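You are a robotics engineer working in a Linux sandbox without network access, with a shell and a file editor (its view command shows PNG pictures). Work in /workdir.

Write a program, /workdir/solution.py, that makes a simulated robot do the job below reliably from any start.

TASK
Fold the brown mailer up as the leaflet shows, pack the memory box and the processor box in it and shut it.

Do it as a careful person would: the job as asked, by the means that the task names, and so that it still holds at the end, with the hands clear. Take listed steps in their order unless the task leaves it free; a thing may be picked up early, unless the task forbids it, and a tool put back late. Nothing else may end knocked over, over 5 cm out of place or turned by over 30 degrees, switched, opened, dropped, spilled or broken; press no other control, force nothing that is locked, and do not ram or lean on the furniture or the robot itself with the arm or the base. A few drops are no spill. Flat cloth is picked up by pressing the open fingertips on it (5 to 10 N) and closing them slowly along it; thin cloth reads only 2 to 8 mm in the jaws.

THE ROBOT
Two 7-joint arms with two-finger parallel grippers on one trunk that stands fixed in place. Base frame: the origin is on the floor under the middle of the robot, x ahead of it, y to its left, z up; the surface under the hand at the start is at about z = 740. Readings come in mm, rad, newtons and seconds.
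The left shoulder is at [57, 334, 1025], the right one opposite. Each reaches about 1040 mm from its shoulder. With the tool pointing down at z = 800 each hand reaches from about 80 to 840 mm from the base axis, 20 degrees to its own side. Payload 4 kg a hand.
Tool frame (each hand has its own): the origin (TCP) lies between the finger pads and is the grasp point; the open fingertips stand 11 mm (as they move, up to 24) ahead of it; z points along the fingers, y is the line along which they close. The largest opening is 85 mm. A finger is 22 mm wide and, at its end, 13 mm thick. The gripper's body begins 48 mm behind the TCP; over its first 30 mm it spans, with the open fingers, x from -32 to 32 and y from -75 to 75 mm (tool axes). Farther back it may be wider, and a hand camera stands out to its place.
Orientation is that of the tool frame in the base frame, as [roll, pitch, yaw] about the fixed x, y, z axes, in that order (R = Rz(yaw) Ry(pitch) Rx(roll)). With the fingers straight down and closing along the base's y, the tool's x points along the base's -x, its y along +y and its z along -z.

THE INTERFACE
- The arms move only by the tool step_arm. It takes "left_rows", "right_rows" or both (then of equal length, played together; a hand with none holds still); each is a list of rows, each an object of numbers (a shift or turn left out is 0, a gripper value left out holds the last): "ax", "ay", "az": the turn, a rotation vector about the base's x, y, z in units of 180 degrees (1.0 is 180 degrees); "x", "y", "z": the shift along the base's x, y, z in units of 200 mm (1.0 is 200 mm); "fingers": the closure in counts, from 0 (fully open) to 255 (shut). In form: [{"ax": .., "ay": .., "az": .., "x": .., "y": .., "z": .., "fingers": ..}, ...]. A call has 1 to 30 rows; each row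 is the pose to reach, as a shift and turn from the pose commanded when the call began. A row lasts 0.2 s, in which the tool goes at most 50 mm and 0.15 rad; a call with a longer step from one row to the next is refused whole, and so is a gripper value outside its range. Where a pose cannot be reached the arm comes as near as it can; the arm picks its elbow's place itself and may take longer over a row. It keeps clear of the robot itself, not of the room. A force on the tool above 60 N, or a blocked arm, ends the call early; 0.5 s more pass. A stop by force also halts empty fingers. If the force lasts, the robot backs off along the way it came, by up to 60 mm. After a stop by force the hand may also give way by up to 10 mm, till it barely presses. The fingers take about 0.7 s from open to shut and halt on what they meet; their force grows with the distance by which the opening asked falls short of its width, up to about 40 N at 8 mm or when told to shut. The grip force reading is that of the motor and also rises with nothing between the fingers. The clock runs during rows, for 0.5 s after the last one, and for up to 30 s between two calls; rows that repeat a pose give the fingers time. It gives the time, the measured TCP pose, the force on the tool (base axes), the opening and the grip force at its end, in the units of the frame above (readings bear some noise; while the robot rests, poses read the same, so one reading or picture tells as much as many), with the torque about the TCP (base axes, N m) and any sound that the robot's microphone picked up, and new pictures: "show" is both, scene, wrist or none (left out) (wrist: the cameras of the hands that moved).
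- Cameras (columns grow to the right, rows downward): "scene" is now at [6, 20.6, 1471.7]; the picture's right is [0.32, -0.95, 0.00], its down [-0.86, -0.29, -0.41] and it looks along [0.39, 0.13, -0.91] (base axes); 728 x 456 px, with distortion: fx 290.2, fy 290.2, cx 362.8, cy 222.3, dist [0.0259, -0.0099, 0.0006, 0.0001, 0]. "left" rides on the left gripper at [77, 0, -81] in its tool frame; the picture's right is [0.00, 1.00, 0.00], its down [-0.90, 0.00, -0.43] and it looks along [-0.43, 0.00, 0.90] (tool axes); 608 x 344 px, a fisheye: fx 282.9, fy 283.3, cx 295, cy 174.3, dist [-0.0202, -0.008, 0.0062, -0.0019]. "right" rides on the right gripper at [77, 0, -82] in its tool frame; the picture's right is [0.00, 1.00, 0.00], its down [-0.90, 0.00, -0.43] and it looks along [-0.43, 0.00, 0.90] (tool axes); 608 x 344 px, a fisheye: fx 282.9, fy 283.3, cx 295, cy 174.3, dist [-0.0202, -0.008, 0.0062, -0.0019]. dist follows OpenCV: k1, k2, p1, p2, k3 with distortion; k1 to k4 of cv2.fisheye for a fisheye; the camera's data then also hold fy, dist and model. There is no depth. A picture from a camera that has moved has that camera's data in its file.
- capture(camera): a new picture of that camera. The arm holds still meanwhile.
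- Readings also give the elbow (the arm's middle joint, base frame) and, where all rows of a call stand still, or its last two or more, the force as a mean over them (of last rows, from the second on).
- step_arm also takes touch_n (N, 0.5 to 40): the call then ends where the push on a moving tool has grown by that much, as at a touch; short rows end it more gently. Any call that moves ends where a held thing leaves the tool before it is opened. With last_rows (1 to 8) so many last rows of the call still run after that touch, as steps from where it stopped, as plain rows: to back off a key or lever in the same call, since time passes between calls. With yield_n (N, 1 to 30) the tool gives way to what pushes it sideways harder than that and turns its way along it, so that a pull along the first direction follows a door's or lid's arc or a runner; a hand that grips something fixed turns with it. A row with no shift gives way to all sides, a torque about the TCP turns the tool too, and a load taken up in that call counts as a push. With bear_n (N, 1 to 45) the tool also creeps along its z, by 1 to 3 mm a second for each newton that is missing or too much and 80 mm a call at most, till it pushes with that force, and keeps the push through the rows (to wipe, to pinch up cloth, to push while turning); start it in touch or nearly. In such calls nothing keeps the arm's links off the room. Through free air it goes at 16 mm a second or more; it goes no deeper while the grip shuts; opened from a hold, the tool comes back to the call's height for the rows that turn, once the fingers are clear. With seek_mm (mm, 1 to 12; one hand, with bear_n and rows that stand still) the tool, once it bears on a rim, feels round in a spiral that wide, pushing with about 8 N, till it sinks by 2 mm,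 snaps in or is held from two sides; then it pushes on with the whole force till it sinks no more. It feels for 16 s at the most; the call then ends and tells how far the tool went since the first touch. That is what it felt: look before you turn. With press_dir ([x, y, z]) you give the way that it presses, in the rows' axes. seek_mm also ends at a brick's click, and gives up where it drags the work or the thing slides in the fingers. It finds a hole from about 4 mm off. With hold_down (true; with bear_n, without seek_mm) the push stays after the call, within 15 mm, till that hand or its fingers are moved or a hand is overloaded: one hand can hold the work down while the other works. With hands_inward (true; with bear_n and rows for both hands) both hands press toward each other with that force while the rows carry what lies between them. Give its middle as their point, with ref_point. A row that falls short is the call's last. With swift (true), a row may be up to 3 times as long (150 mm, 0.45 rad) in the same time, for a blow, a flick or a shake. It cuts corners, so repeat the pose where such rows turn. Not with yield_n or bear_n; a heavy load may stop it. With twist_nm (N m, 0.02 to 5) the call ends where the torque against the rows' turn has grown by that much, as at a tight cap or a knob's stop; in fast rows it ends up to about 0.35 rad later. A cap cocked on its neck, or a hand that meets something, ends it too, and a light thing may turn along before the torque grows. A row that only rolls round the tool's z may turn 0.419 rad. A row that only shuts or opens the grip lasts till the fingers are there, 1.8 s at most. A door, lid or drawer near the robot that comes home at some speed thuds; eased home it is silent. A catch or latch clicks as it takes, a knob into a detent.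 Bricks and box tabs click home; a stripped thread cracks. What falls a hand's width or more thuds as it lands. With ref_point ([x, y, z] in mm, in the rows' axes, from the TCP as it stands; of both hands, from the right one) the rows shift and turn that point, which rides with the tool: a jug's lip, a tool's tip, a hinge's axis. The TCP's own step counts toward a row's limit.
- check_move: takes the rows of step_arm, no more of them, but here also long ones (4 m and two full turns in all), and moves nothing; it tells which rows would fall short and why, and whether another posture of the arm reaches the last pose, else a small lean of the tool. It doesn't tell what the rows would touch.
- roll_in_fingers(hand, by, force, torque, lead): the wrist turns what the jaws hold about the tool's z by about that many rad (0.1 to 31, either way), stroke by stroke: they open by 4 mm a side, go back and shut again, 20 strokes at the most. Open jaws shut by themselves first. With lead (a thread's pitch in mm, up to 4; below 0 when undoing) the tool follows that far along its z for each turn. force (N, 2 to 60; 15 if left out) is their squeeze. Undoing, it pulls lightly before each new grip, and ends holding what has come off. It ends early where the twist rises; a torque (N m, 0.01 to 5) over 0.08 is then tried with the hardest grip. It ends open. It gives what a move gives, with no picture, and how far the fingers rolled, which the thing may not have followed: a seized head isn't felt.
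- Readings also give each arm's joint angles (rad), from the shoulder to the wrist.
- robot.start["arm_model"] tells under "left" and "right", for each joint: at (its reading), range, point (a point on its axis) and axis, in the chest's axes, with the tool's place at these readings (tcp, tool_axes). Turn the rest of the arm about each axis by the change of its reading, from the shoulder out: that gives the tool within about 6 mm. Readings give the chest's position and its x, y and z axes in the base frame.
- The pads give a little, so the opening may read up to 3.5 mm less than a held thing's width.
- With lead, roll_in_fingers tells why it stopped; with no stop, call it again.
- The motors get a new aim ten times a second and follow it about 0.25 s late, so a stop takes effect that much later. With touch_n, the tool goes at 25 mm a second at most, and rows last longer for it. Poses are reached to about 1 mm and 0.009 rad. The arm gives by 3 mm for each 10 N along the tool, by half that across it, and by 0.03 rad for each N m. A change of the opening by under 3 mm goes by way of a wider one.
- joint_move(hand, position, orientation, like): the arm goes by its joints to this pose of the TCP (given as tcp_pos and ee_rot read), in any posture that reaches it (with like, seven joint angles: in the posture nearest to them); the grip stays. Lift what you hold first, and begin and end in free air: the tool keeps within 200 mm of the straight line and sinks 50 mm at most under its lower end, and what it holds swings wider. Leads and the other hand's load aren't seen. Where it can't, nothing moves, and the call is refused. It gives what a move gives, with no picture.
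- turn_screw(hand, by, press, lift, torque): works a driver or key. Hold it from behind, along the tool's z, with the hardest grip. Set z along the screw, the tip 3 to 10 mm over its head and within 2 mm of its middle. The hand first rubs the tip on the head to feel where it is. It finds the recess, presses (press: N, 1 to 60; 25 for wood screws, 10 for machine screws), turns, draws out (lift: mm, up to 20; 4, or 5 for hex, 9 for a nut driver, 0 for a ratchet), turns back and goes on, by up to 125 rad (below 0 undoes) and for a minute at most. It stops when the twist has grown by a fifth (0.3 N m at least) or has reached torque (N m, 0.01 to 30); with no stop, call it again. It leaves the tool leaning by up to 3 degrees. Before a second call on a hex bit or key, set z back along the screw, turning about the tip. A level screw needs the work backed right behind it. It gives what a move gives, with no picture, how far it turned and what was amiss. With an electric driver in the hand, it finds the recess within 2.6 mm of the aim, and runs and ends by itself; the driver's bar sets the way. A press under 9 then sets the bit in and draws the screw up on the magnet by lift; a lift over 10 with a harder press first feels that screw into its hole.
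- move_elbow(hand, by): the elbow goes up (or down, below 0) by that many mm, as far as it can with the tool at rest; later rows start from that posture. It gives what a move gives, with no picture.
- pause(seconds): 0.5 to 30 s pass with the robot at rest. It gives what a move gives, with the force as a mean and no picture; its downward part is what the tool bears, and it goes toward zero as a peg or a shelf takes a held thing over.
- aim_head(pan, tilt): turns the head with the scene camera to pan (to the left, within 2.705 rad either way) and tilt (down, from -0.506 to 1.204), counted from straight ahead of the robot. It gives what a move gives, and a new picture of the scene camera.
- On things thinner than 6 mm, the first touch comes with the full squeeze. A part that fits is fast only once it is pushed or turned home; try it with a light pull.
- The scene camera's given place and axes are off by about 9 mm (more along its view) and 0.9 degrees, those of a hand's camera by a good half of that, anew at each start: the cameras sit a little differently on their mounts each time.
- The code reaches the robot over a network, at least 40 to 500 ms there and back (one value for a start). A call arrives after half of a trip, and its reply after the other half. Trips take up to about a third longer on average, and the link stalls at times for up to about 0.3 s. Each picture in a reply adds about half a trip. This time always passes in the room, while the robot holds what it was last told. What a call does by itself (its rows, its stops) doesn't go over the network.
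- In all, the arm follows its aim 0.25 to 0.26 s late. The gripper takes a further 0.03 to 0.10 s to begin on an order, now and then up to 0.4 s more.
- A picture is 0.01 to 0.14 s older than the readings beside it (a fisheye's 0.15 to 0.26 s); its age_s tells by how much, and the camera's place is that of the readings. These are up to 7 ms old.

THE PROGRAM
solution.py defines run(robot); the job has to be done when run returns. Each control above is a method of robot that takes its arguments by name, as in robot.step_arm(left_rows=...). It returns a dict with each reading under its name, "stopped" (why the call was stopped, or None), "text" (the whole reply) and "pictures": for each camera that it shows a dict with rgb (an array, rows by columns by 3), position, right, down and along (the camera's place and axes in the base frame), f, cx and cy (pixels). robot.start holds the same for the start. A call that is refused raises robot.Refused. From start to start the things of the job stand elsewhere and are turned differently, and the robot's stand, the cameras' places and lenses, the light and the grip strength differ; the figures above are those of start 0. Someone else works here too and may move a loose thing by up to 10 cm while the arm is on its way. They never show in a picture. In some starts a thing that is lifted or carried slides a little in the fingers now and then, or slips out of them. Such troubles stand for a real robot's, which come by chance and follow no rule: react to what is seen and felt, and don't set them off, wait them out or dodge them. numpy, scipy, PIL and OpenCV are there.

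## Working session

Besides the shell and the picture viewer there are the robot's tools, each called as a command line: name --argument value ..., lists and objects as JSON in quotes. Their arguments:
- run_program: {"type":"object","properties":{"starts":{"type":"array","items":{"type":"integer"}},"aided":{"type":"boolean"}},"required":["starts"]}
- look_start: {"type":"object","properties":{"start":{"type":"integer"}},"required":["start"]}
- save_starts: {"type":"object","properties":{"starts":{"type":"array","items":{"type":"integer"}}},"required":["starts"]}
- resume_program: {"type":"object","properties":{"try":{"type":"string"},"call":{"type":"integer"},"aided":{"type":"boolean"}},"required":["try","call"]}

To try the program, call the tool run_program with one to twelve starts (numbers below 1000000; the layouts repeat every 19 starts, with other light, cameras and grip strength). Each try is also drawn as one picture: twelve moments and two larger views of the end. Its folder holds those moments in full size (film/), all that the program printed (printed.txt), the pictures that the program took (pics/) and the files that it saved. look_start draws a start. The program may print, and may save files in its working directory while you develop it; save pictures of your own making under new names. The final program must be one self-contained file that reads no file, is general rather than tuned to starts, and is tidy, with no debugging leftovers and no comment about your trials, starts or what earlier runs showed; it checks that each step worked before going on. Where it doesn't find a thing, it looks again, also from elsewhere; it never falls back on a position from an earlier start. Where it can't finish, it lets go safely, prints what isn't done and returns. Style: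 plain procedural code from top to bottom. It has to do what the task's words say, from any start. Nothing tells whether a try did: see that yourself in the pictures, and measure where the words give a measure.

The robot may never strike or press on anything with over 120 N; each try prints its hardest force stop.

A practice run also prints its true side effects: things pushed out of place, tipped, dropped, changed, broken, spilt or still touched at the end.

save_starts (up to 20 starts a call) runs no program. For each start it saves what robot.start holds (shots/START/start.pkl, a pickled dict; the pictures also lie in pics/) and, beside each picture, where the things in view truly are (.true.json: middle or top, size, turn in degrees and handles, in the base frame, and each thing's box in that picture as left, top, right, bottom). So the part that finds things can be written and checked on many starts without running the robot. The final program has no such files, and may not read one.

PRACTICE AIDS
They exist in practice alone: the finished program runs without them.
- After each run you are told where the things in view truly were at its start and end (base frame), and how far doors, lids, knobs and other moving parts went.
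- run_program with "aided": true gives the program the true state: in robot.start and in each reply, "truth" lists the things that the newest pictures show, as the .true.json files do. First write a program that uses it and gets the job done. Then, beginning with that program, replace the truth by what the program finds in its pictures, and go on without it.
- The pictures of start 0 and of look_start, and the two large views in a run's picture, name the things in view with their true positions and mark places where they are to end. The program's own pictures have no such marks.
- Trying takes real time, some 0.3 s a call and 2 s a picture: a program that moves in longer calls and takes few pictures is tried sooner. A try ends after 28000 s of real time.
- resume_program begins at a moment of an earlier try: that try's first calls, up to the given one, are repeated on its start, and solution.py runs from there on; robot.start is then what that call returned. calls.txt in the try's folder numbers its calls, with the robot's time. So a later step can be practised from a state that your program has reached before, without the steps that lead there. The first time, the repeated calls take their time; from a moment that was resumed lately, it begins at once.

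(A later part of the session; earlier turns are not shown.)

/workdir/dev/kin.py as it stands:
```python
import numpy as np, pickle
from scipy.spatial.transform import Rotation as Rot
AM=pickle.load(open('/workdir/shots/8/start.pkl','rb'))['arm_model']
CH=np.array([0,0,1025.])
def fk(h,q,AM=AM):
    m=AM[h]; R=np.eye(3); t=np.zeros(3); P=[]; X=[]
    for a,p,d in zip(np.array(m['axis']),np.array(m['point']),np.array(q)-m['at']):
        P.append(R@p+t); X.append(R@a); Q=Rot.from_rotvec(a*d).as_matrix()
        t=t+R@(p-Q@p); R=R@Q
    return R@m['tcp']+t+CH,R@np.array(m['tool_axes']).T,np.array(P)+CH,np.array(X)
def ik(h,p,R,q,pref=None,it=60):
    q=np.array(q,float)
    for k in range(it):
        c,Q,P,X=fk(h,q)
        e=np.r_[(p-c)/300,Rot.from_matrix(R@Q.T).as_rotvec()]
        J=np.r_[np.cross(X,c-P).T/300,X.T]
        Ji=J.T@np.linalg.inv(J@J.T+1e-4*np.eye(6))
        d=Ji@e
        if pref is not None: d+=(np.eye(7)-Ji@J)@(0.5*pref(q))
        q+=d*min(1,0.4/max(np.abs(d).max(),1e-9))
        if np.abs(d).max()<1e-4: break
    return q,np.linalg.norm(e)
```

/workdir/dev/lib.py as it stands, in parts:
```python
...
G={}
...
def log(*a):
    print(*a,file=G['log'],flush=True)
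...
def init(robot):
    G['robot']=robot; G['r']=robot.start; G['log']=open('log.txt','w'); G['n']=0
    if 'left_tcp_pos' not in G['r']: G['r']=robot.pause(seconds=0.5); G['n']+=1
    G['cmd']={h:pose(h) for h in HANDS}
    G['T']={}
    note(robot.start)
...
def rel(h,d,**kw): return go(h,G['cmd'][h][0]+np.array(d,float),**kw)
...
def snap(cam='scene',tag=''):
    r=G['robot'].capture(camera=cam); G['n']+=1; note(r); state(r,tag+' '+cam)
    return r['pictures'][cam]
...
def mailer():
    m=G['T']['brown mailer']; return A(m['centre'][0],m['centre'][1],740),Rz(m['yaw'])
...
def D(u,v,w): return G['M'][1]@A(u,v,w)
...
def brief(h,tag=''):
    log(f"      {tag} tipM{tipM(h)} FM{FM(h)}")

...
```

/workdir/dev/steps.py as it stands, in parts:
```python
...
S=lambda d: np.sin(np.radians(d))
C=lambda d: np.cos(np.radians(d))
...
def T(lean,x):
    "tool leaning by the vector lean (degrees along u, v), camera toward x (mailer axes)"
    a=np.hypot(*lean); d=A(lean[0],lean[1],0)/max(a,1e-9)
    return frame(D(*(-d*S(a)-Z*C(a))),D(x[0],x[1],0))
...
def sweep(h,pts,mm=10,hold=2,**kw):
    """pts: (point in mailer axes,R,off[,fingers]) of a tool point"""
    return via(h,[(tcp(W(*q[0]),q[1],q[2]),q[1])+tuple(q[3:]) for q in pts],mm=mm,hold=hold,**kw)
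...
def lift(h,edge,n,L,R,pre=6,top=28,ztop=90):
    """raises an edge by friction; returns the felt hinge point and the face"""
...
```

```bash
cd /workdir && ls && ls runs && cat dev/lib.py
```

```text
dev
pics
runs
shots
solution.py
start0
tmp
002_start0
003_start0
004_start0
005_start0
006_start0
007_start0
008_start0
009_start0
010_start0
011_start0
012_start0
013_start0
014_start18
015_start18
016_start10
017_start10
018_start10
019_start10
020_start10
021_start10
022_start10
023_start10
024_start10
import numpy as np, pickle, time
from scipy.spatial.transform import Rotation as Rot
np.set_printoptions(precision=1,suppress=True,linewidth=200)
G={}
HANDS=('left','right')
LOG=None
def log(*a):
    print(*a,file=G['log'],flush=True)
def A(*a): return np.array(a,float)
def unit(v): v=np.array(v,float); return v/np.linalg.norm(v)
def rv(v): return Rot.from_rotvec(v).as_matrix()
def rot(axis,deg): return rv(unit(axis)*np.radians(deg))
def Rx(d): return rot([1,0,0],d)
def Ry(d): return rot([0,1,0],d)
def Rz(d): return rot([0,0,1],d)
def frame(z,x):
    z=unit(z); x=np.array(x,float); x=unit(x-z*(x@z))
    return np.c_[x,np.cross(z,x),z]
DOWN=frame([0,0,-1],[-1,0,0])
def pose(h,r=None):
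    r=r or G['r']
    return np.array(r[h+'_tcp_pos'],float), Rot.from_euler('xyz',r[h+'_ee_rot']).as_matrix()
def force(h): return np.array(G['r'][h+'_contact_force'],float)
def init(robot):
    G['robot']=robot; G['r']=robot.start; G['log']=open('log.txt','w'); G['n']=0
    if 'left_tcp_pos' not in G['r']: G['r']=robot.pause(seconds=0.5); G['n']+=1
    G['cmd']={h:pose(h) for h in HANDS}
    G['T']={}
    note(robot.start)
def note(r):
    for t in r.get('truth') or []: G['T'][t['name']]=t
def extra(r):
    keep=[l for l in r['text'].split('\n') if not l.startswith(('time:','left_','right_','chest','head pan','left joints','right joints','stops so far'))]
    return ' | '.join(keep)
def report(tag,hands):
    r=G['r']; s=f"[{G['n']}] {r['time']:.1f} {tag}"
    for h in hands:
        p,R=pose(h); pc,Rc=G['cmd'][h]
        s+=f" {h[0].upper()} p{p} e{p-pc} a{np.degrees(Rot.from_matrix(R@Rc.T).as_rotvec())} F{force(h)} g{r[h+'_finger_gap']}"
    log(s,extra(r))
    with open('joints.txt','a') as f: print(G['n'],*[x for h in HANDS for x in list(r[h+'_tcp_pos'])+list(r[h+'_ee_rot'])+list(r[h+'_joint angles'])+list(r[h+'_elbow'])],file=f)
FWD=frame([0,0,-1],[1,0,0])
def split(h,R):
    z=R[:,2]; ax=np.cross([0,0,-1],z); s=np.linalg.norm(ax)
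    t=ax/s*np.arctan2(s,-z[2]) if s>1e-9 else np.zeros(3)
    x=rv(t).T@R[:,0]; mid=55 if h=='right' else -55
    return t,(np.degrees(np.arctan2(x[1],x[0]))-mid+180)%360-180+mid
def interp(a,b,mm=45,rad=0.14,n=None,h=None):
    d=b[0]-a[0]; w=Rot.from_matrix(b[1]@a[1].T).as_rotvec()
    if h and np.linalg.norm(w)>0.3:
        (t0,y0),(t1,y1)=split(h,a[1]),split(h,b[1])
        n=n or int(max(np.linalg.norm(d)/mm,np.hypot(np.linalg.norm(t1-t0),np.radians(y1-y0))*1.15/rad))+1
        while True:
            out=[(a[0]+d*k/n,rv(t0+(t1-t0)*k/n)@Rz(y0+(y1-y0)*k/n)@FWD) for k in range(0,n+1)]
            if max(Rot.from_matrix(q[1]@r[1].T).magnitude() for q,r in zip(out,out[1:]))<0.148: return out[1:]
            n+=1
    n=n or int(max(np.linalg.norm(d)/mm,np.linalg.norm(w)/rad))+1
    return [(a[0]+d*k/n,rv(w*k/n)@a[1]) for k in range(1,n+1)]
def play(paths,fingers=None,tag='',**opt):
    """paths: hand -> list of (p,R[,fingers])"""
    n=max(len(v) for v in paths.values())
    paths={h:list(v)+[v[-1]]*(n-len(v)) for h,v in paths.items()}
    i=0
    while i<n:
        m=min(30,n-i)
        for h,v in paths.items():
            for k in range(m):
                if Rot.from_matrix(v[i+k][1]@G['cmd'][h][1].T).magnitude()>2.9: m=k; break
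        kw={}
        for h,v in paths.items():
            p0,R0=G['cmd'][h]; rows=[]
            for q in v[i:i+m]:
                d=(q[0]-p0)/200; w=Rot.from_matrix(q[1]@R0.T).as_rotvec()/np.pi
                row=dict(x=d[0],y=d[1],z=d[2],ax=w[0],ay=w[1],az=w[2])
                if len(q)>2 and q[2] is not None: row['fingers']=q[2]
                elif fingers is not None: row['fingers']=fingers
                rows.append({k:float(x) for k,x in row.items()})
            kw[h+'_rows']=rows
        r=G['robot'].step_arm(**kw,**opt); G['r']=r; G['n']+=1; note(r)
        for h,v in paths.items():
            pts=[G['cmd'][h]]+[q[:2] for q in v[i:i+m]]
            G['cmd'][h]=pts[-1]
            if r['stopped'] and "on the row's line" in r['text']:
                p=pose(h)[0]; best=None
                for a,b in zip(pts,pts[1:]):
                    d=b[0]-a[0]; t=np.clip((p-a[0])@d/max(d@d,1e-9),0,1); q=a[0]+t*d; e=np.linalg.norm(q-p)
                    if best is None or e<best[0]: best=(e,q,rv(t*Rot.from_matrix(b[1]@a[1].T).as_rotvec())@a[1])
                G['cmd'][h]=best[1:]
            elif r['stopped'] or 'bear_n' in opt: G['cmd'][h]=pose(h)
        report(tag,paths)
        if 'out of reach' in r['text'] or 'kept clear' in r['text']:
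            if not G.get('lax'): raise RuntimeError('reach: '+extra(r))
            for h in paths: G['cmd'][h]=pose(h)
        if r['stopped']: break
        i+=m
    return r
def go(h,p,R=None,mm=45,rad=0.14,hold=0,**kw):
    a=G['cmd'][h]; b=(np.array(p,float),a[1] if R is None else R)
    return play({h:interp(a,b,mm,rad,h=h)+[b]*hold},**kw)
def via(h,pts,mm=45,rad=0.14,hold=0,**kw):
    a=G['cmd'][h]; path=[]
    for q in pts:
        b=(np.array(q[0],float),a[1] if q[1] is None else q[1]); f=q[2] if len(q)>2 else None
        path+=[x+(f,) for x in interp(a,b,mm,rad,h=h)]; a=b
    return play({h:path+[path[-1]]*hold},**kw)
def rel(h,d,**kw): return go(h,G['cmd'][h][0]+np.array(d,float),**kw)
def grip(h,f,n=1): return play({h:[G['cmd'][h]]*n},fingers=f,tag='grip')
def pause(s=0.5,hands=HANDS):
    G['r']=G['robot'].pause(seconds=s); G['n']+=1; report('pause',hands)
SHORT={'front wall':'F','back wall':'B','lid':'Lid','tuck flap':'Tk'}
for s in ('left','right'):
    for k,v in {'front ear':'fe','back ear':'be','outer wall':'ow','wall top':'wt','inner wall':'iw','lid wing':'wg'}.items(): SHORT[s+' '+k]=s[0].upper()+v
def snap(cam='scene',tag=''):
    r=G['robot'].capture(camera=cam); G['n']+=1; note(r); state(r,tag+' '+cam)
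    return r['pictures'][cam]
def state(r,tag):
    T={t['name']:t for t in r.get('truth') or []}
    m=T.get('brown mailer')
    log(f"[{G['n']}] SEEN {tag}:",(m['centre'],m['yaw'],m['tilt']) if m else '',' '.join(f"{v}={T['brown mailer '+k]['now']:.0f}" for k,v in SHORT.items() if 'brown mailer '+k in T))
def mailer():
    m=G['T']['brown mailer']; return A(m['centre'][0],m['centre'][1],740),Rz(m['yaw'])
TIP=23.9
def W(u,v,w):
    o,R=G['M']; return o+R@A(u,v,w)
def D(u,v,w): return G['M'][1]@A(u,v,w)
def tcp(tip,R,off=(0,0,TIP)): return np.array(tip,float)-R@np.array(off,float)
def remail():
    snap('scene'); G['M']=mailer()
def FM(h): return G['M'][1].T@force(h)
def tipM(h,off=(0,0,TIP)):
    p,R=pose(h); return G['M'][1].T@(p+R@np.array(off,float)-G['M'][0])
def brief(h,tag=''):
    log(f"      {tag} tipM{tipM(h)} FM{FM(h)}")

def now(k): return G['T']['brown mailer '+k]['now']
def hold(h,u,v,R,N=25):
    go(h,tcp(W(u,v,14),R),R,fingers=255)
    rel(h,[0,0,-20],mm=3,touch_n=3,tag='touch')
    play({h:[G['cmd'][h]]*4},bear_n=N,hold_down=True,press_dir=[0,0,-1],tag='hold')
def unhold(h,up=40):
    rel(h,[0,0,up],mm=12,hold=2); G['cmd'][h]=(pose(h)[0],G['cmd'][h][1])
def edge_lift(h,edge,n,L,top,R,off=11,Fn=8):
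    """edge: (u,v) of the edge; n: inward direction in mailer axes"""
    n=A(n[0],n[1],0); t=np.cross([0,0,1],n); e=A(edge[0],edge[1],0)
    go(h,tcp(W(*(e-n*(off+5)+A(0,0,8))),R),R,fingers=255,hold=1)
    rel(h,[0,0,-14],mm=2,touch_n=2,tag='table')
    rel(h,D(*n*12),mm=1,touch_n=3,tag='edge')
    for k in range(5):
        F=FM(h)
        if abs(-F@n-Fn)<2: break
        rel(h,D(*(t*(F@t)*0.3+n*np.clip((Fn+F@n)*0.3,-2,2))),mm=0.7,hold=3); brief(h,'pre')
    prev=0
    for al in top:
        p0=G['cmd'][h][0]; F=FM(h); Fr=-(F@n)*np.cos(np.radians(prev))+F[2]*np.sin(np.radians(prev))
        c=t*(F@t)*0.3+(n*np.cos(np.radians(prev))-A(0,0,np.sin(np.radians(prev))))*np.clip((Fn-Fr)*0.2,-1,1)
        path=[(p0+D(*(c*(k+1)/8+n*L*(np.cos(np.radians(prev))-np.cos(np.radians(x)))+A(0,0,L*(np.sin(np.radians(x))-np.sin(np.radians(prev)))))),R) for k,x in enumerate(np.linspace(prev,al,9)[1:])]
        play({h:path+[path[-1]]*3}); brief(h,al); prev=al
```

```bash
cd /workdir && cat dev/steps.py && cat solution.py
```

```text
from lib import *
import kin
S=lambda d: np.sin(np.radians(d))
C=lambda d: np.cos(np.radians(d))
Z=A(0,0,1); CEN=(0,0,TIP); NX=(-11,0,TIP); PX=(11,0,TIP)
SIDE={'right':1,'left':-1}; OTHER={'right':'left','left':'right'}
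def T(lean,x):
    "tool leaning by the vector lean (degrees along u, v), camera toward x (mailer axes)"
    a=np.hypot(*lean); d=A(lean[0],lean[1],0)/max(a,1e-9)
    return frame(D(*(-d*S(a)-Z*C(a))),D(x[0],x[1],0))
def both(**k):
    n=max(len(interp(G['cmd'][h],q,h=h)) for h,q in k.items() if h in HANDS)
    return play({h:interp(G['cmd'][h],q,n=n,h=h) for h,q in k.items() if h in HANDS},fingers=k.get('fingers'))
def sweep(h,pts,mm=10,hold=2,**kw):
    """pts: (point in mailer axes,R,off[,fingers]) of a tool point"""
    return via(h,[(tcp(W(*q[0]),q[1],q[2]),q[1])+tuple(q[3:]) for q in pts],mm=mm,hold=hold,**kw)
def down(h,p,R,off=CEN,top=90,f=255):
    "travel above, then come down gently"
    a=G['cmd'][h]; q=tcp(W(*p),R,off); z=max(top+740+24,q[2]); path=[]
    for b in ([(A(a[0][0],a[0][1],z),a[1])] if a[0][2]<z-5 else [])+[(A(q[0],q[1],z),R),(q+Z*12,R)]:
        path+=interp(a,b,h=h); a=b
    play({h:path+[(q+Z*5,R),(q+Z*1.5,R),(q,R)]},fingers=f,tag='down')
def press(h,p,R,N=30,top=90):
    low=max(abs(R[2,0])*11+abs(R[2,1])*7.5,abs(R[2,0])*11+abs(R[2,1])*13+4*R[2,2])
    down(h,(p[0],p[1],2+low+5),R,top=top)
    play({h:[G['cmd'][h]]*7},bear_n=N,hold_down=True,press_dir=[0,0,-1],tag='hold')
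def sync(h): G['cmd'][h]=(pose(h)[0],G['cmd'][h][1])
def release(h,up=45):
    p,R=G['cmd'][h]; play({h:[(p+Z*up*t,R) for t in (.3,.6,.85,.96,1,1)]},tag='release'); sync(h)
def posture(h,p,R,j3=-0.3):
    s=1 if h=='left' else -1
    w=p-R[:,2]*310-A(60,330*s,1025)
    q=A(-s*np.arctan2(w[1],w[0])+j3*0.8,0.5,j3,1.6,0.2,1.0,0)
    x=kin.fk(h,q)[1]; q[6]=np.arctan2(R[:,0]@x[:,1],R[:,0]@x[:,0])*np.sign(kin.fk(h,q)[3][6]@x[:,2])
    q,e=kin.ik(h,p,R,q,pref=lambda q:A(0,0,j3-q[2],0,0,0,0)*2)
    return (q+np.pi)%(2*np.pi)-np.pi,e
def jm(h,p,R,j3=-0.3):
    q,e=posture(h,np.array(p,float),R,j3)
    r=G['robot'].joint_move(hand=h,position=[float(x) for x in p],orientation=[float(x) for x in Rot.from_matrix(R).as_euler('xyz')],like=[float(x) for x in q])
    G['r']=r; G['n']+=1; G['cmd'][h]=(np.array(p,float),R); report('jm',[h])
def lift(h,edge,n,L,R,pre=6,top=28,ztop=90):
    """raises an edge by friction; returns the felt hinge point and the face"""
    n=A(n[0],n[1],0); e=A(edge[0],edge[1],0); f=PX if R[:,0]@D(*n)>0 else NX
    down(h,e-n*8+Z*4,R,f,top=ztop)
    rel(h,[0,0,-10],mm=2,touch_n=2,tag='table')
    rel(h,D(*n*16),mm=2,touch_n=3,tag='edge'); brief(h)
    H=G['M'][1].T@(G['cmd'][h][0]+R@A(*f)-G['M'][0])+n*L
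    sweep(h,[(H+(L-pre)*(Z*S(a)-n*C(a)),R,f) for a in (0,0,3,7,12,17,22,top)],hold=0,tag='arc'); brief(h)
    return H,[(H+(L-p)*(Z*S(a)-n*C(a)),R,f) for a,p in ((34,pre),(40,pre),(46,pre),(53,pre+1),(62,pre+3))],f
def carry(h,yaw,c,u=-30):
    R=T((0,0),(1,0))
    down(h,(u,-52,10),R,f=110)
    grip(h,255)
    o,Rm=G['M']; p,R=G['cmd'][h]; y0=np.degrees(np.arctan2(Rm[1,0],Rm[0,0])); dy=(yaw-y0+180)%360-180
    n=int(abs(dy)/6)+6; c=A(c[0],c[1],740)
    path=[(o+(c-o)*t+Rz(dy*t)@(p-o)+A(0,0,0.5),Rz(dy*t)@R) for t in np.linspace(0,1,n+1)[1:]]
    play({h:path+[(path[-1][0]-Z*2,path[-1][1])]*2})
    G['M']=(c,Rz(yaw))
def chain(b,l,t,u=20,extra=0):
    a=b+l; p=A(u,51.1+56*C(b)+(99.6+extra)*C(a),1+56*S(b)+(99.6+extra)*S(a)); z=-A(0,C(t),S(t))
    return (p-z*8,frame(D(*z),D(1,0,0)),CEN)

def back_wall():
    h,o='right','left'; U=-30
    R=T((0,0),(0,-1))
    H,pts,f=lift(h,(U,256.6),(0,-1),50,R); log(H)
    sweep(h,pts+[(H+A(5,0,34),R,f),(H+A(10,-17,30),R,f)],hold=3); brief(h)
    sweep(h,[(H+A(20,30,40),R,f),(H+A(20,35,75),R,f)],mm=20,hold=0); snap('right')
    grip(o,150); rel(o,[0,0,70],mm=25)
    press(o,(-124,-15),T((-32,0),(-1,0)),N=35)
    q=chain(0,0,90,-10); down(h,q[0],q[1],top=70,f=50)
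    grip(h,255); snap('right')
    for seq in ([(b,0,90,-10,min(1.5,b/40)) for b in range(10,101,10)],[(b,0,90,-10,1.5) for b in (110,120,130,140,146,151)],[(b,0,90,-10,1) for b in (135,120,105,90,82)]):
        sweep(h,[chain(*q) for q in seq],mm=20); brief(h); snap('scene')
    grip(h,150); rel(h,[0,0,10]); rel(h,[0,0,70],fingers=100);snap('scene')
def hold_mid(o,u=-20,cam=-1):
    s=-SIDE[o]
    R=T((-s*30,0),(s*cam,0))
    low=11*S(30)
    down(o,(s*u,0,2+low+5),R,f=195,top=100)
    play({o:[G['cmd'][o]]*7},bear_n=30,hold_down=True,press_dir=[0,0,-1],tag='hold')
def ears(h):
    s=SIDE[h]; R=T((s*62,0),(-s,0))
    down(h,(s*114,-90,15),R,top=60)
    for e,w in ((-1,54),(1,56)):
        pts=[(112,34),(110,-4),(105,-22),(92,-28),(75,-27),(58,-24),(56,-18)]
        pre=[(145,0),(145,95)] if e>0 else []
        sweep(h,[((s*u,v,15),R,CEN) for u,v in pre],mm=30,hold=0) if pre else 0
        sweep(h,[((s*u,e*(w+d),15),R,CEN) for u,d in pts],mm=10,hold=3); brief(h); snap(h)
        sweep(h,[((s*u,e*(w+d),15),R,CEN) for u,d in [(70,-28),(120,-32)]],mm=20,hold=0)
    sweep(h,[((s*150,0,70),R,CEN)],mm=30,hold=0); snap('scene')
import sys; sys.path.insert(0,'/workdir/dev')
from steps import *
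def run(robot):
    init(robot); G['M']=mailer()
    release('left'); rel('right',[0,-150,0])
    hold_mid('left')
    ears('right')
```

View /workdir/start0/pics/000_scene.png

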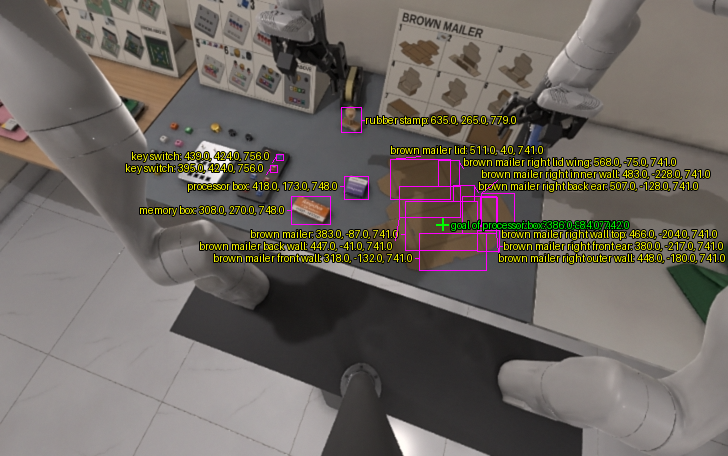

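```bash
cd /workdir && ls runs/024_start10 runs/024_start10/pics runs/024_start10/film && cat runs/024_start10/log.txt && cat runs/017_start10/solution.py && cat dev/m.py dev/cam.py dev/kin.py
```

```text
runs/024_start10:
calls.txt
film
film.png
joints.txt
log.txt
pics
printed.txt
solution.py

runs/024_start10/film:
00_36s.png
01_50s.png
02_56s.png
03_67s.png
04_85s.png
05_96s.png
06_108s.png
07_115s.png
08_125s.png
09_141s.png
10_149s.png
11_150s.png

runs/024_start10/pics:
069_scene.json
069_scene.png
079_right.json
079_right.png
084_right.json
084_right.png
088_scene.json
088_scene.png
[1] 120.6 release L p[314.6 -23.7 797.4] e[  0.5   2.4 -14.5] a[0.8 0.7 0.4] F[-0.9  0.4  0. ] g0.1 
[2] 122.1  R p[ 404.5 -298.4 1009.1] e[ 4.4 -0.3  0.6] a[0.  0.1 0. ] F[-0.5  0.1  0.2] g51.7 
[3] 125.1 down L p[ 326.  -130.5  772.6] e[ 0.4 -0.4 -0.6] a[0.4 0.4 0.3] F[-0.6  0.3 -0.4] g20.1 
[4] 127.1 hold L p[ 327.4 -131.   767.6] e[0. 0. 0.] a[0. 0. 0.] F[-1.3  7.9 29.7] g20.7 
[5] 132.8 down R p[ 253.7 -297.   845.4] e[ 3.1 -1.2  1.6] a[-0.1 -0.3  0.1] F[ 0.8 -0.3 -0.5] g0.4 
[6] 135.0 down R p[ 236.2 -295.8  768. ] e[ 3.5 -0.3  1.8] a[-0.   0.1 -0.2] F[-0.6 -0.7  0. ] g0.4 
[7] 139.0  R p[ 293.1 -242.2  766.1] e[ 5.4 -3.7 -0.1] a[-0.2 -0.2  0. ] F[ 1.5 -5.5 -1.7] g0.4 
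       tipM[ 59.7 -30.5  14.8] FM[ 5.5  1.6 -1.7]
[8] SEEN  right: ([326.0, -162.0, 741.0], -91.0, 0) F=68 B=69 Lid=1 Lfe=-9 Lbe=-1 Low=0 Lwt=1 Rfe=150 Rbe=-1 Row=0 Rwt=0 Riw=-0
[9] 140.6  R p[ 303.8 -305.2  766.9] e[ 3.3 -2.5  0.7] a[-0.   0.1 -0.1] F[ 0.2  0.7 -0.5] g0.4 
[10] 142.4  R p[ 419.2 -330.3  766.1] e[ 2.1 -0.6 -0.1] a[-0.   0.2  0.1] F[-0.5  0.3 -0.9] g0.4 
[11] 147.0  R p[ 364.7 -243.4  764.6] e[ 3.1 -3.6 -1.6] a[-0.1  0.2 -0.3] F[-3.1 -6.2 -0.1] g0.4 
       tipM[59.6 41.2 13.4] FM[ 6.3 -3.  -0.1]
[12] SEEN  right: ([326.0, -162.0, 741.0], -91.0, 0) F=67 B=56 Lfe=-9 Lbe=-1 Low=0 Lwt=1 Rfe=79 Rbe=172 Row=0 Rwt=0 Riw=-0 Rwg=0
[13] 148.6  R p[ 349.9 -305.2  765.9] e[ 3.4 -1.7 -0.3] a[ 0.1  0.1 -0.1] F[-0.3  0.8  0.7] g0.4 
[14] 149.9  R p[ 325.  -334.1  820.9] e[ 3.  -1.  -0.3] a[-0.1  0.  -0.1] F[0.2 0.8 0.8] g0.4 
[15] SEEN  scene: ([327.0, -162.0, 741.0], -91.0, 0) F=67 B=58 Lid=0 Lfe=-9 Lbe=-1 Low=0 Lwt=1 Rfe=79 Rbe=92 Row=0 Rwt=0 Riw=-0
import sys; sys.path.insert(0,'/workdir/dev')
from steps import *
def run(robot):
    init(robot); G['M']=mailer()
    h,o='left','right'; U=35
    R=frame([0,0,-1],D(0,-1,0))
    Ro=frame(D(0,-0.45,-1),D(0,1,0))
    both(**{h:(tcp(W(U,-125,150),R),R),o:(tcp(W(U,38,150),Ro),Ro)},fingers=255)
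    press(o,W(U,38,7),Ro)
    H=lift(h,(U,-106.3),(0,1),55,R); log(H)
    sweep(h,raise_pts(H,(0,1),55,R),hold=0); brief(h); snap('left')
    f=(-11,0,TIP)
    sweep(h,[((U,-72,38),R,f),((U-30,-51,38),R,f)]+[((U-60,-51+42*S(a),1+42*C(a)),R,f) for a in (25,45,55,62)],mm=7,hold=3); brief(h); snap('left')
    sweep(h,[((U-60,-51+42*S(a),1+44*C(a)),R,f) for a in (45,20,-15)]+[((U-60,-75,80),R,f)],mm=15); snap('left')
    unhold(o,80); snap('scene')
#!/usr/bin/env python3
"""montage: m.py [run] [-c cols] [-s scale] [-crop l,t,r,b] patterns..."""
import sys,glob,os
from PIL import Image, ImageDraw
a=sys.argv[1:]; cols=2; sc=1; crop=None; run=sorted(glob.glob('/workdir/runs/*/'))[-1]; pats=[]; out='/workdir/tmp/a.png'
while a:
    x=a.pop(0)
    if x=='-c': cols=int(a.pop(0))
    elif x=='-s': sc=float(a.pop(0))
    elif x=='-o': out='/workdir/tmp/'+a.pop(0)+'.png'
    elif x=='-r': run=glob.glob('/workdir/runs/*'+a.pop(0)+'_*/')[0]
    elif x=='-crop': crop=tuple(int(v) for v in a.pop(0).split(','))
    else: pats.append(x)
fs=[]
for p in pats: fs+=sorted(glob.glob(run+'pics/*'+p+'*.png')) if '/' not in p else sorted(glob.glob(run+p+'*.png'))
fs=[f for f in fs if '/000_' not in f]
ims=[]
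for f in fs:
    im=Image.open(f).convert('RGB')
    if crop: im=im.crop(crop)
    im=im.resize((int(im.width*sc),int(im.height*sc)),Image.LANCZOS); ImageDraw.Draw(im).text((3,3),os.path.basename(f),fill=(255,255,0)); ims.append(im)
w=max(i.width for i in ims); h=max(i.height for i in ims); cols=min(cols,len(ims))
M=Image.new('RGB',(w*cols,h*((len(ims)+cols-1)//cols)))
for k,i in enumerate(ims): M.paste(i,((k%cols)*w,(k//cols)*h))
M.save(out); print([os.path.basename(f) for f in fs],M.size)
import numpy as np, cv2, json, pickle
def load(png):
    c=json.load(open(png[:-4]+'.json')); c={k:(np.array(v) if isinstance(v,list) else v) for k,v in c.items()}
    c['rgb']=cv2.imread(png)[:,:,::-1].copy(); return c
def project(c,P):
    Q=(np.asarray(P,float)-c['position'])@np.c_[c['right'],c['down'],c['along']]
    x,y,z=Q[...,0],Q[...,1],Q[...,2]; k=c['dist']
    if c['model']=='fisheye':
        r=np.hypot(x,y)+1e-9; t=np.arctan2(r,z); s=t*(1+k[0]*t**2+k[1]*t**4+k[2]*t**6+k[3]*t**8)/r; a,b=x*s,y*s
    else:
        a,b=x/z,y/z; r2=a*a+b*b; s=1+k[0]*r2+k[1]*r2**2+k[4]*r2**3
        a,b=a*s+2*k[2]*a*b+k[3]*(r2+2*a*a),b*s+k[2]*(r2+2*b*b)+2*k[3]*a*b
    return np.stack([c['cx']+c['f']*a,c['cy']+c['fy']*b],-1)
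def rectify(c,o,ex,ey,nx,ny):
    j,i=np.meshgrid(np.arange(nx),np.arange(ny)); P=o+j[...,None]*np.array(ex)+i[...,None]*np.array(ey)
    uv=project(c,P).astype(np.float32); return cv2.remap(c['rgb'],uv[...,0],uv[...,1],cv2.INTER_CUBIC)
import numpy as np, pickle
from scipy.spatial.transform import Rotation as Rot
AM=pickle.load(open('/workdir/shots/8/start.pkl','rb'))['arm_model']
CH=np.array([0,0,1025.])
def fk(h,q,AM=AM):
    m=AM[h]; R=np.eye(3); t=np.zeros(3); P=[]; X=[]
    for a,p,d in zip(np.array(m['axis']),np.array(m['point']),np.array(q)-m['at']):
        P.append(R@p+t); X.append(R@a); Q=Rot.from_rotvec(a*d).as_matrix()
        t=t+R@(p-Q@p); R=R@Q
    return R@m['tcp']+t+CH,R@np.array(m['tool_axes']).T,np.array(P)+CH,np.array(X)
def ik(h,p,R,q,pref=None,it=60):
    q=np.array(q,float)
    for k in range(it):
        c,Q,P,X=fk(h,q)
        e=np.r_[(p-c)/300,Rot.from_matrix(R@Q.T).as_rotvec()]
        J=np.r_[np.cross(X,c-P).T/300,X.T]
        Ji=J.T@np.linalg.inv(J@J.T+1e-4*np.eye(6))
        d=Ji@e
        if pref is not None: d+=(np.eye(7)-Ji@J)@(0.5*pref(q))
        q+=d*min(1,0.4/max(np.abs(d).max(),1e-9))
        if np.abs(d).max()<1e-4: break
    return q,np.linalg.norm(e)
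```

```bash
cd /workdir && python3 dev/m.py -r 024 -c 2 079 084 088 film/11
```

```text
['079_right.png', '084_right.png', '088_scene.png', '11_150s.png'] (1456, 912)
```

View /workdir/tmp/a.png

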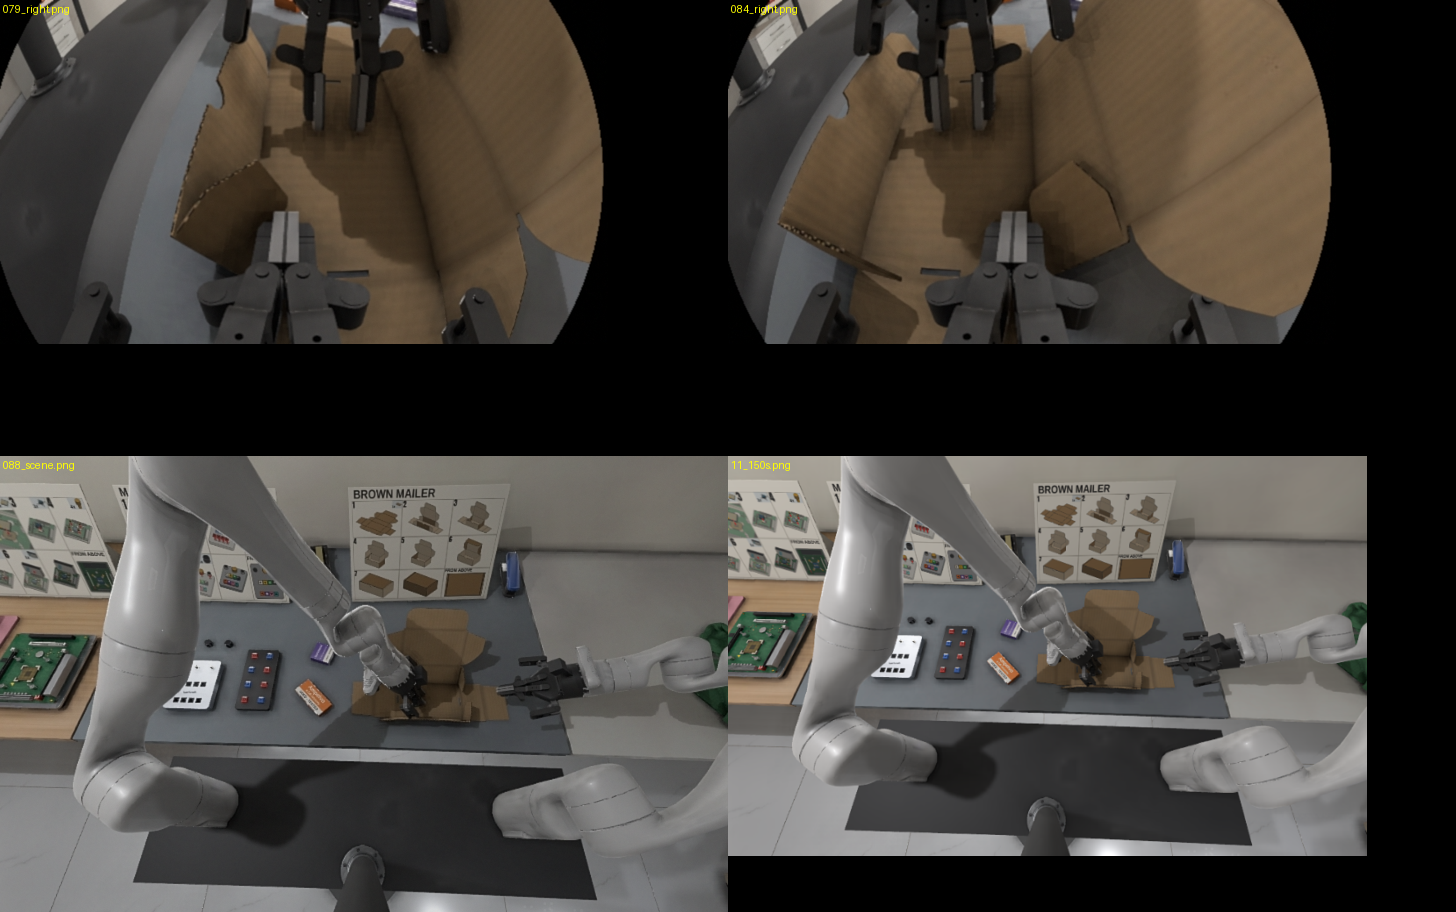

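```bash
cd /workdir && cat > solution.py <<'E'
import sys; sys.path.insert(0,'/workdir/dev')
from steps import *
def run(robot):
    init(robot); G['M']=mailer()
    h='right'; s=1; V=-8
    R=T((0,0),(s,0))
    rel(h,[0,-40,60])
    H,pts,f=lift(h,(s*204,0),(-s,0),57,R,ztop=110); log(H)
    sweep(h,pts,hold=1); brief(h); snap('left')
    def pt(th,ph,d):
        m=(th+ph)/2
        return (s*(85.7+56*C(th)+5*C(m)+d*C(ph)),V,1+56*S(th)+5*S(m)+d*S(ph))
    for seq in ([(25,80,42),(45,100,42)],[(65,122,42),(80,140,42)],[(90,155,42),(92,175,42)]):
        sweep(h,[(pt(*q),R,NX) for q in seq],mm=10); brief(h); snap('left')
    for seq in ([(92,190,26),(92,205,32)],[(92,225,38),(92,240,44)],[(92,255,48),(92,266,50)]):
        sweep(h,[(pt(*q),R,PX) for q in seq],mm=7); brief(h); snap('left')
    rel(h,D(s*15,0,0),mm=2,touch_n=12); brief(h); snap('left'); snap('scene')
E
cat dev/l.sh
```

```text
#!/bin/bash
d=$(ls -d /workdir/runs/*/ | tail -1); echo $d $(date +%H:%M)
sed -e 's/the force on the tool changed by as much as was asked; the commanded pose now lies on the row.s line, as far along as the tool got/TOUCH/' $d/log.txt
```

resume_program --try "024_start10" --call 64 --aided true

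```text
start 10: the program ran to its end; ended at 182 s after 23 calls; force stops 0; side effects: mailer is still touched; picture: runs/025_start10/film.png
truly, at the start (base frame, mm): brown mailer middle [455.0, -89.0, 741.0], turned 176.0 degrees; memory box middle [321.0, 141.0, 748.0], turned -135.0 degrees; brown mailer inside top [454.0, -93.0, 742.0], turned 176.0 degrees; processor box middle [457.0, 129.0, 748.0], turned -18.0 degrees; key switch middle [439.0, 274.0, 756.0], turned -90.0 degrees; key switch middle [439.0, 316.0, 756.0], turned -90.0 degrees; small knob middle [483.0, 402.0, 748.0], turned -90.0 degrees; key switch middle [395.0, 274.0, 756.0], turned -90.0 degrees; key switch middle [395.0, 316.0, 756.0], turned -90.0 degrees; rubber stamp middle [635.0, 115.0, 779.0], turned -100.0 degrees; leaflet middle [737.0, 460.0, 873.0], turned -90.0 degrees; switch holder middle [373.0, 295.0, 747.0], turned -90.0 degrees; small knob middle [483.0, 460.0, 748.0], turned -90.0 degrees; brown mailer lid middle [444.0, -245.0, 741.0], turned to -0.0 degrees (shut 90.0, open 0.0); key switch middle [351.0, 274.0, 756.0], turned -90.0 degrees; key switch middle [351.0, 316.0, 756.0], turned -90.0 degrees
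truly, at the end (base frame, mm): brown mailer middle [327.0, -163.0, 741.0], turned -91.0 degrees; memory box middle [321.0, 141.0, 748.0], turned -135.0 degrees; brown mailer inside top [331.0, -163.0, 742.0], turned -91.0 degrees; processor box middle [457.0, 129.0, 748.0], turned -18.0 degrees; brown mailer right front ear middle [281.0, -250.0, 775.0], turned to 78.4 degrees (shut 90.0, open 0.0); brown mailer right outer wall middle [326.0, -277.0, 741.0], turned to 0.0 degrees (shut 90.0, open 0.0); brown mailer right back ear middle [371.0, -248.0, 775.0], turned to 86.4 degrees (shut 90.0, open 0.0); brown mailer back wall middle [392.0, -164.0, 765.0], turned to 59.2 degrees (shut 90.0, open 0.0); brown mailer right wall top middle [325.0, -307.0, 741.0], turned to 0.1 degrees (shut 90.0, open 0.0); brown mailer front wall middle [262.0, -162.0, 765.0], turned to 60.4 degrees (shut 90.0, open 0.0); brown mailer left outer wall middle [328.0, -49.0, 741.0], turned to 0.0 degrees (shut 90.0, open 0.0); brown mailer left back ear middle [393.0, -58.0, 763.0], turned to -1.2 degrees (shut 90.0, open 0.0); brown mailer right inner wall middle [325.0, -337.0, 741.0], turned to -0.0 degrees (shut 90.0, open 0.0); brown mailer left front ear middle [262.0, -57.0, 763.0], turned to -6.8 degrees (shut 90.0, open 0.0); brown mailer left wall top middle [328.0, -19.0, 741.0], turned to 1.2 degrees (shut 90.0, open 0.0); brown mailer lid middle [432.0, -164.0, 832.0], turned to 0.3 degrees (shut 90.0, open 0.0)
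truly, parts that move: brown mailer lid turns from 90 (shut) to 0 (open) degrees: -0 at the start, -0 to 1.2 on the way, 0.3 at the end; brown mailer left wall top turns from 90 (shut) to 0 (open) degrees: 2.9 at the start, 1.2 to 2.9 on the way, 1.2 at the end; brown mailer left outer wall turns from 90 (shut) to 0 (open) degrees: -0.2 at the start, -0.2 to -0 on the way, 0 at the end; brown mailer left inner wall turns from 90 (shut) to 0 (open) degrees: 0 at the start, 0 to 0 on the way, 0 at the end; brown mailer left front ear turns from 90 (shut) to 0 (open) degrees: -9.1 at the start, -9.1 to -6.7 on the way, -6.8 at the end; brown mailer left back ear turns from 90 (shut) to 0 (open) degrees: -1.3 at the start, -1.3 to -1.2 on the way, -1.2 at the end; brown mailer tuck flap turns from 90 (shut) to 0 (open) degrees: -3.2 at the start, -3.2 to -3.2 on the way, -3.2 at the end; brown mailer left lid wing turns from 90 (shut) to 0 (open) degrees: 1.2 at the start, 1.1 to 1.2 on the way, 1.1 at the end
```

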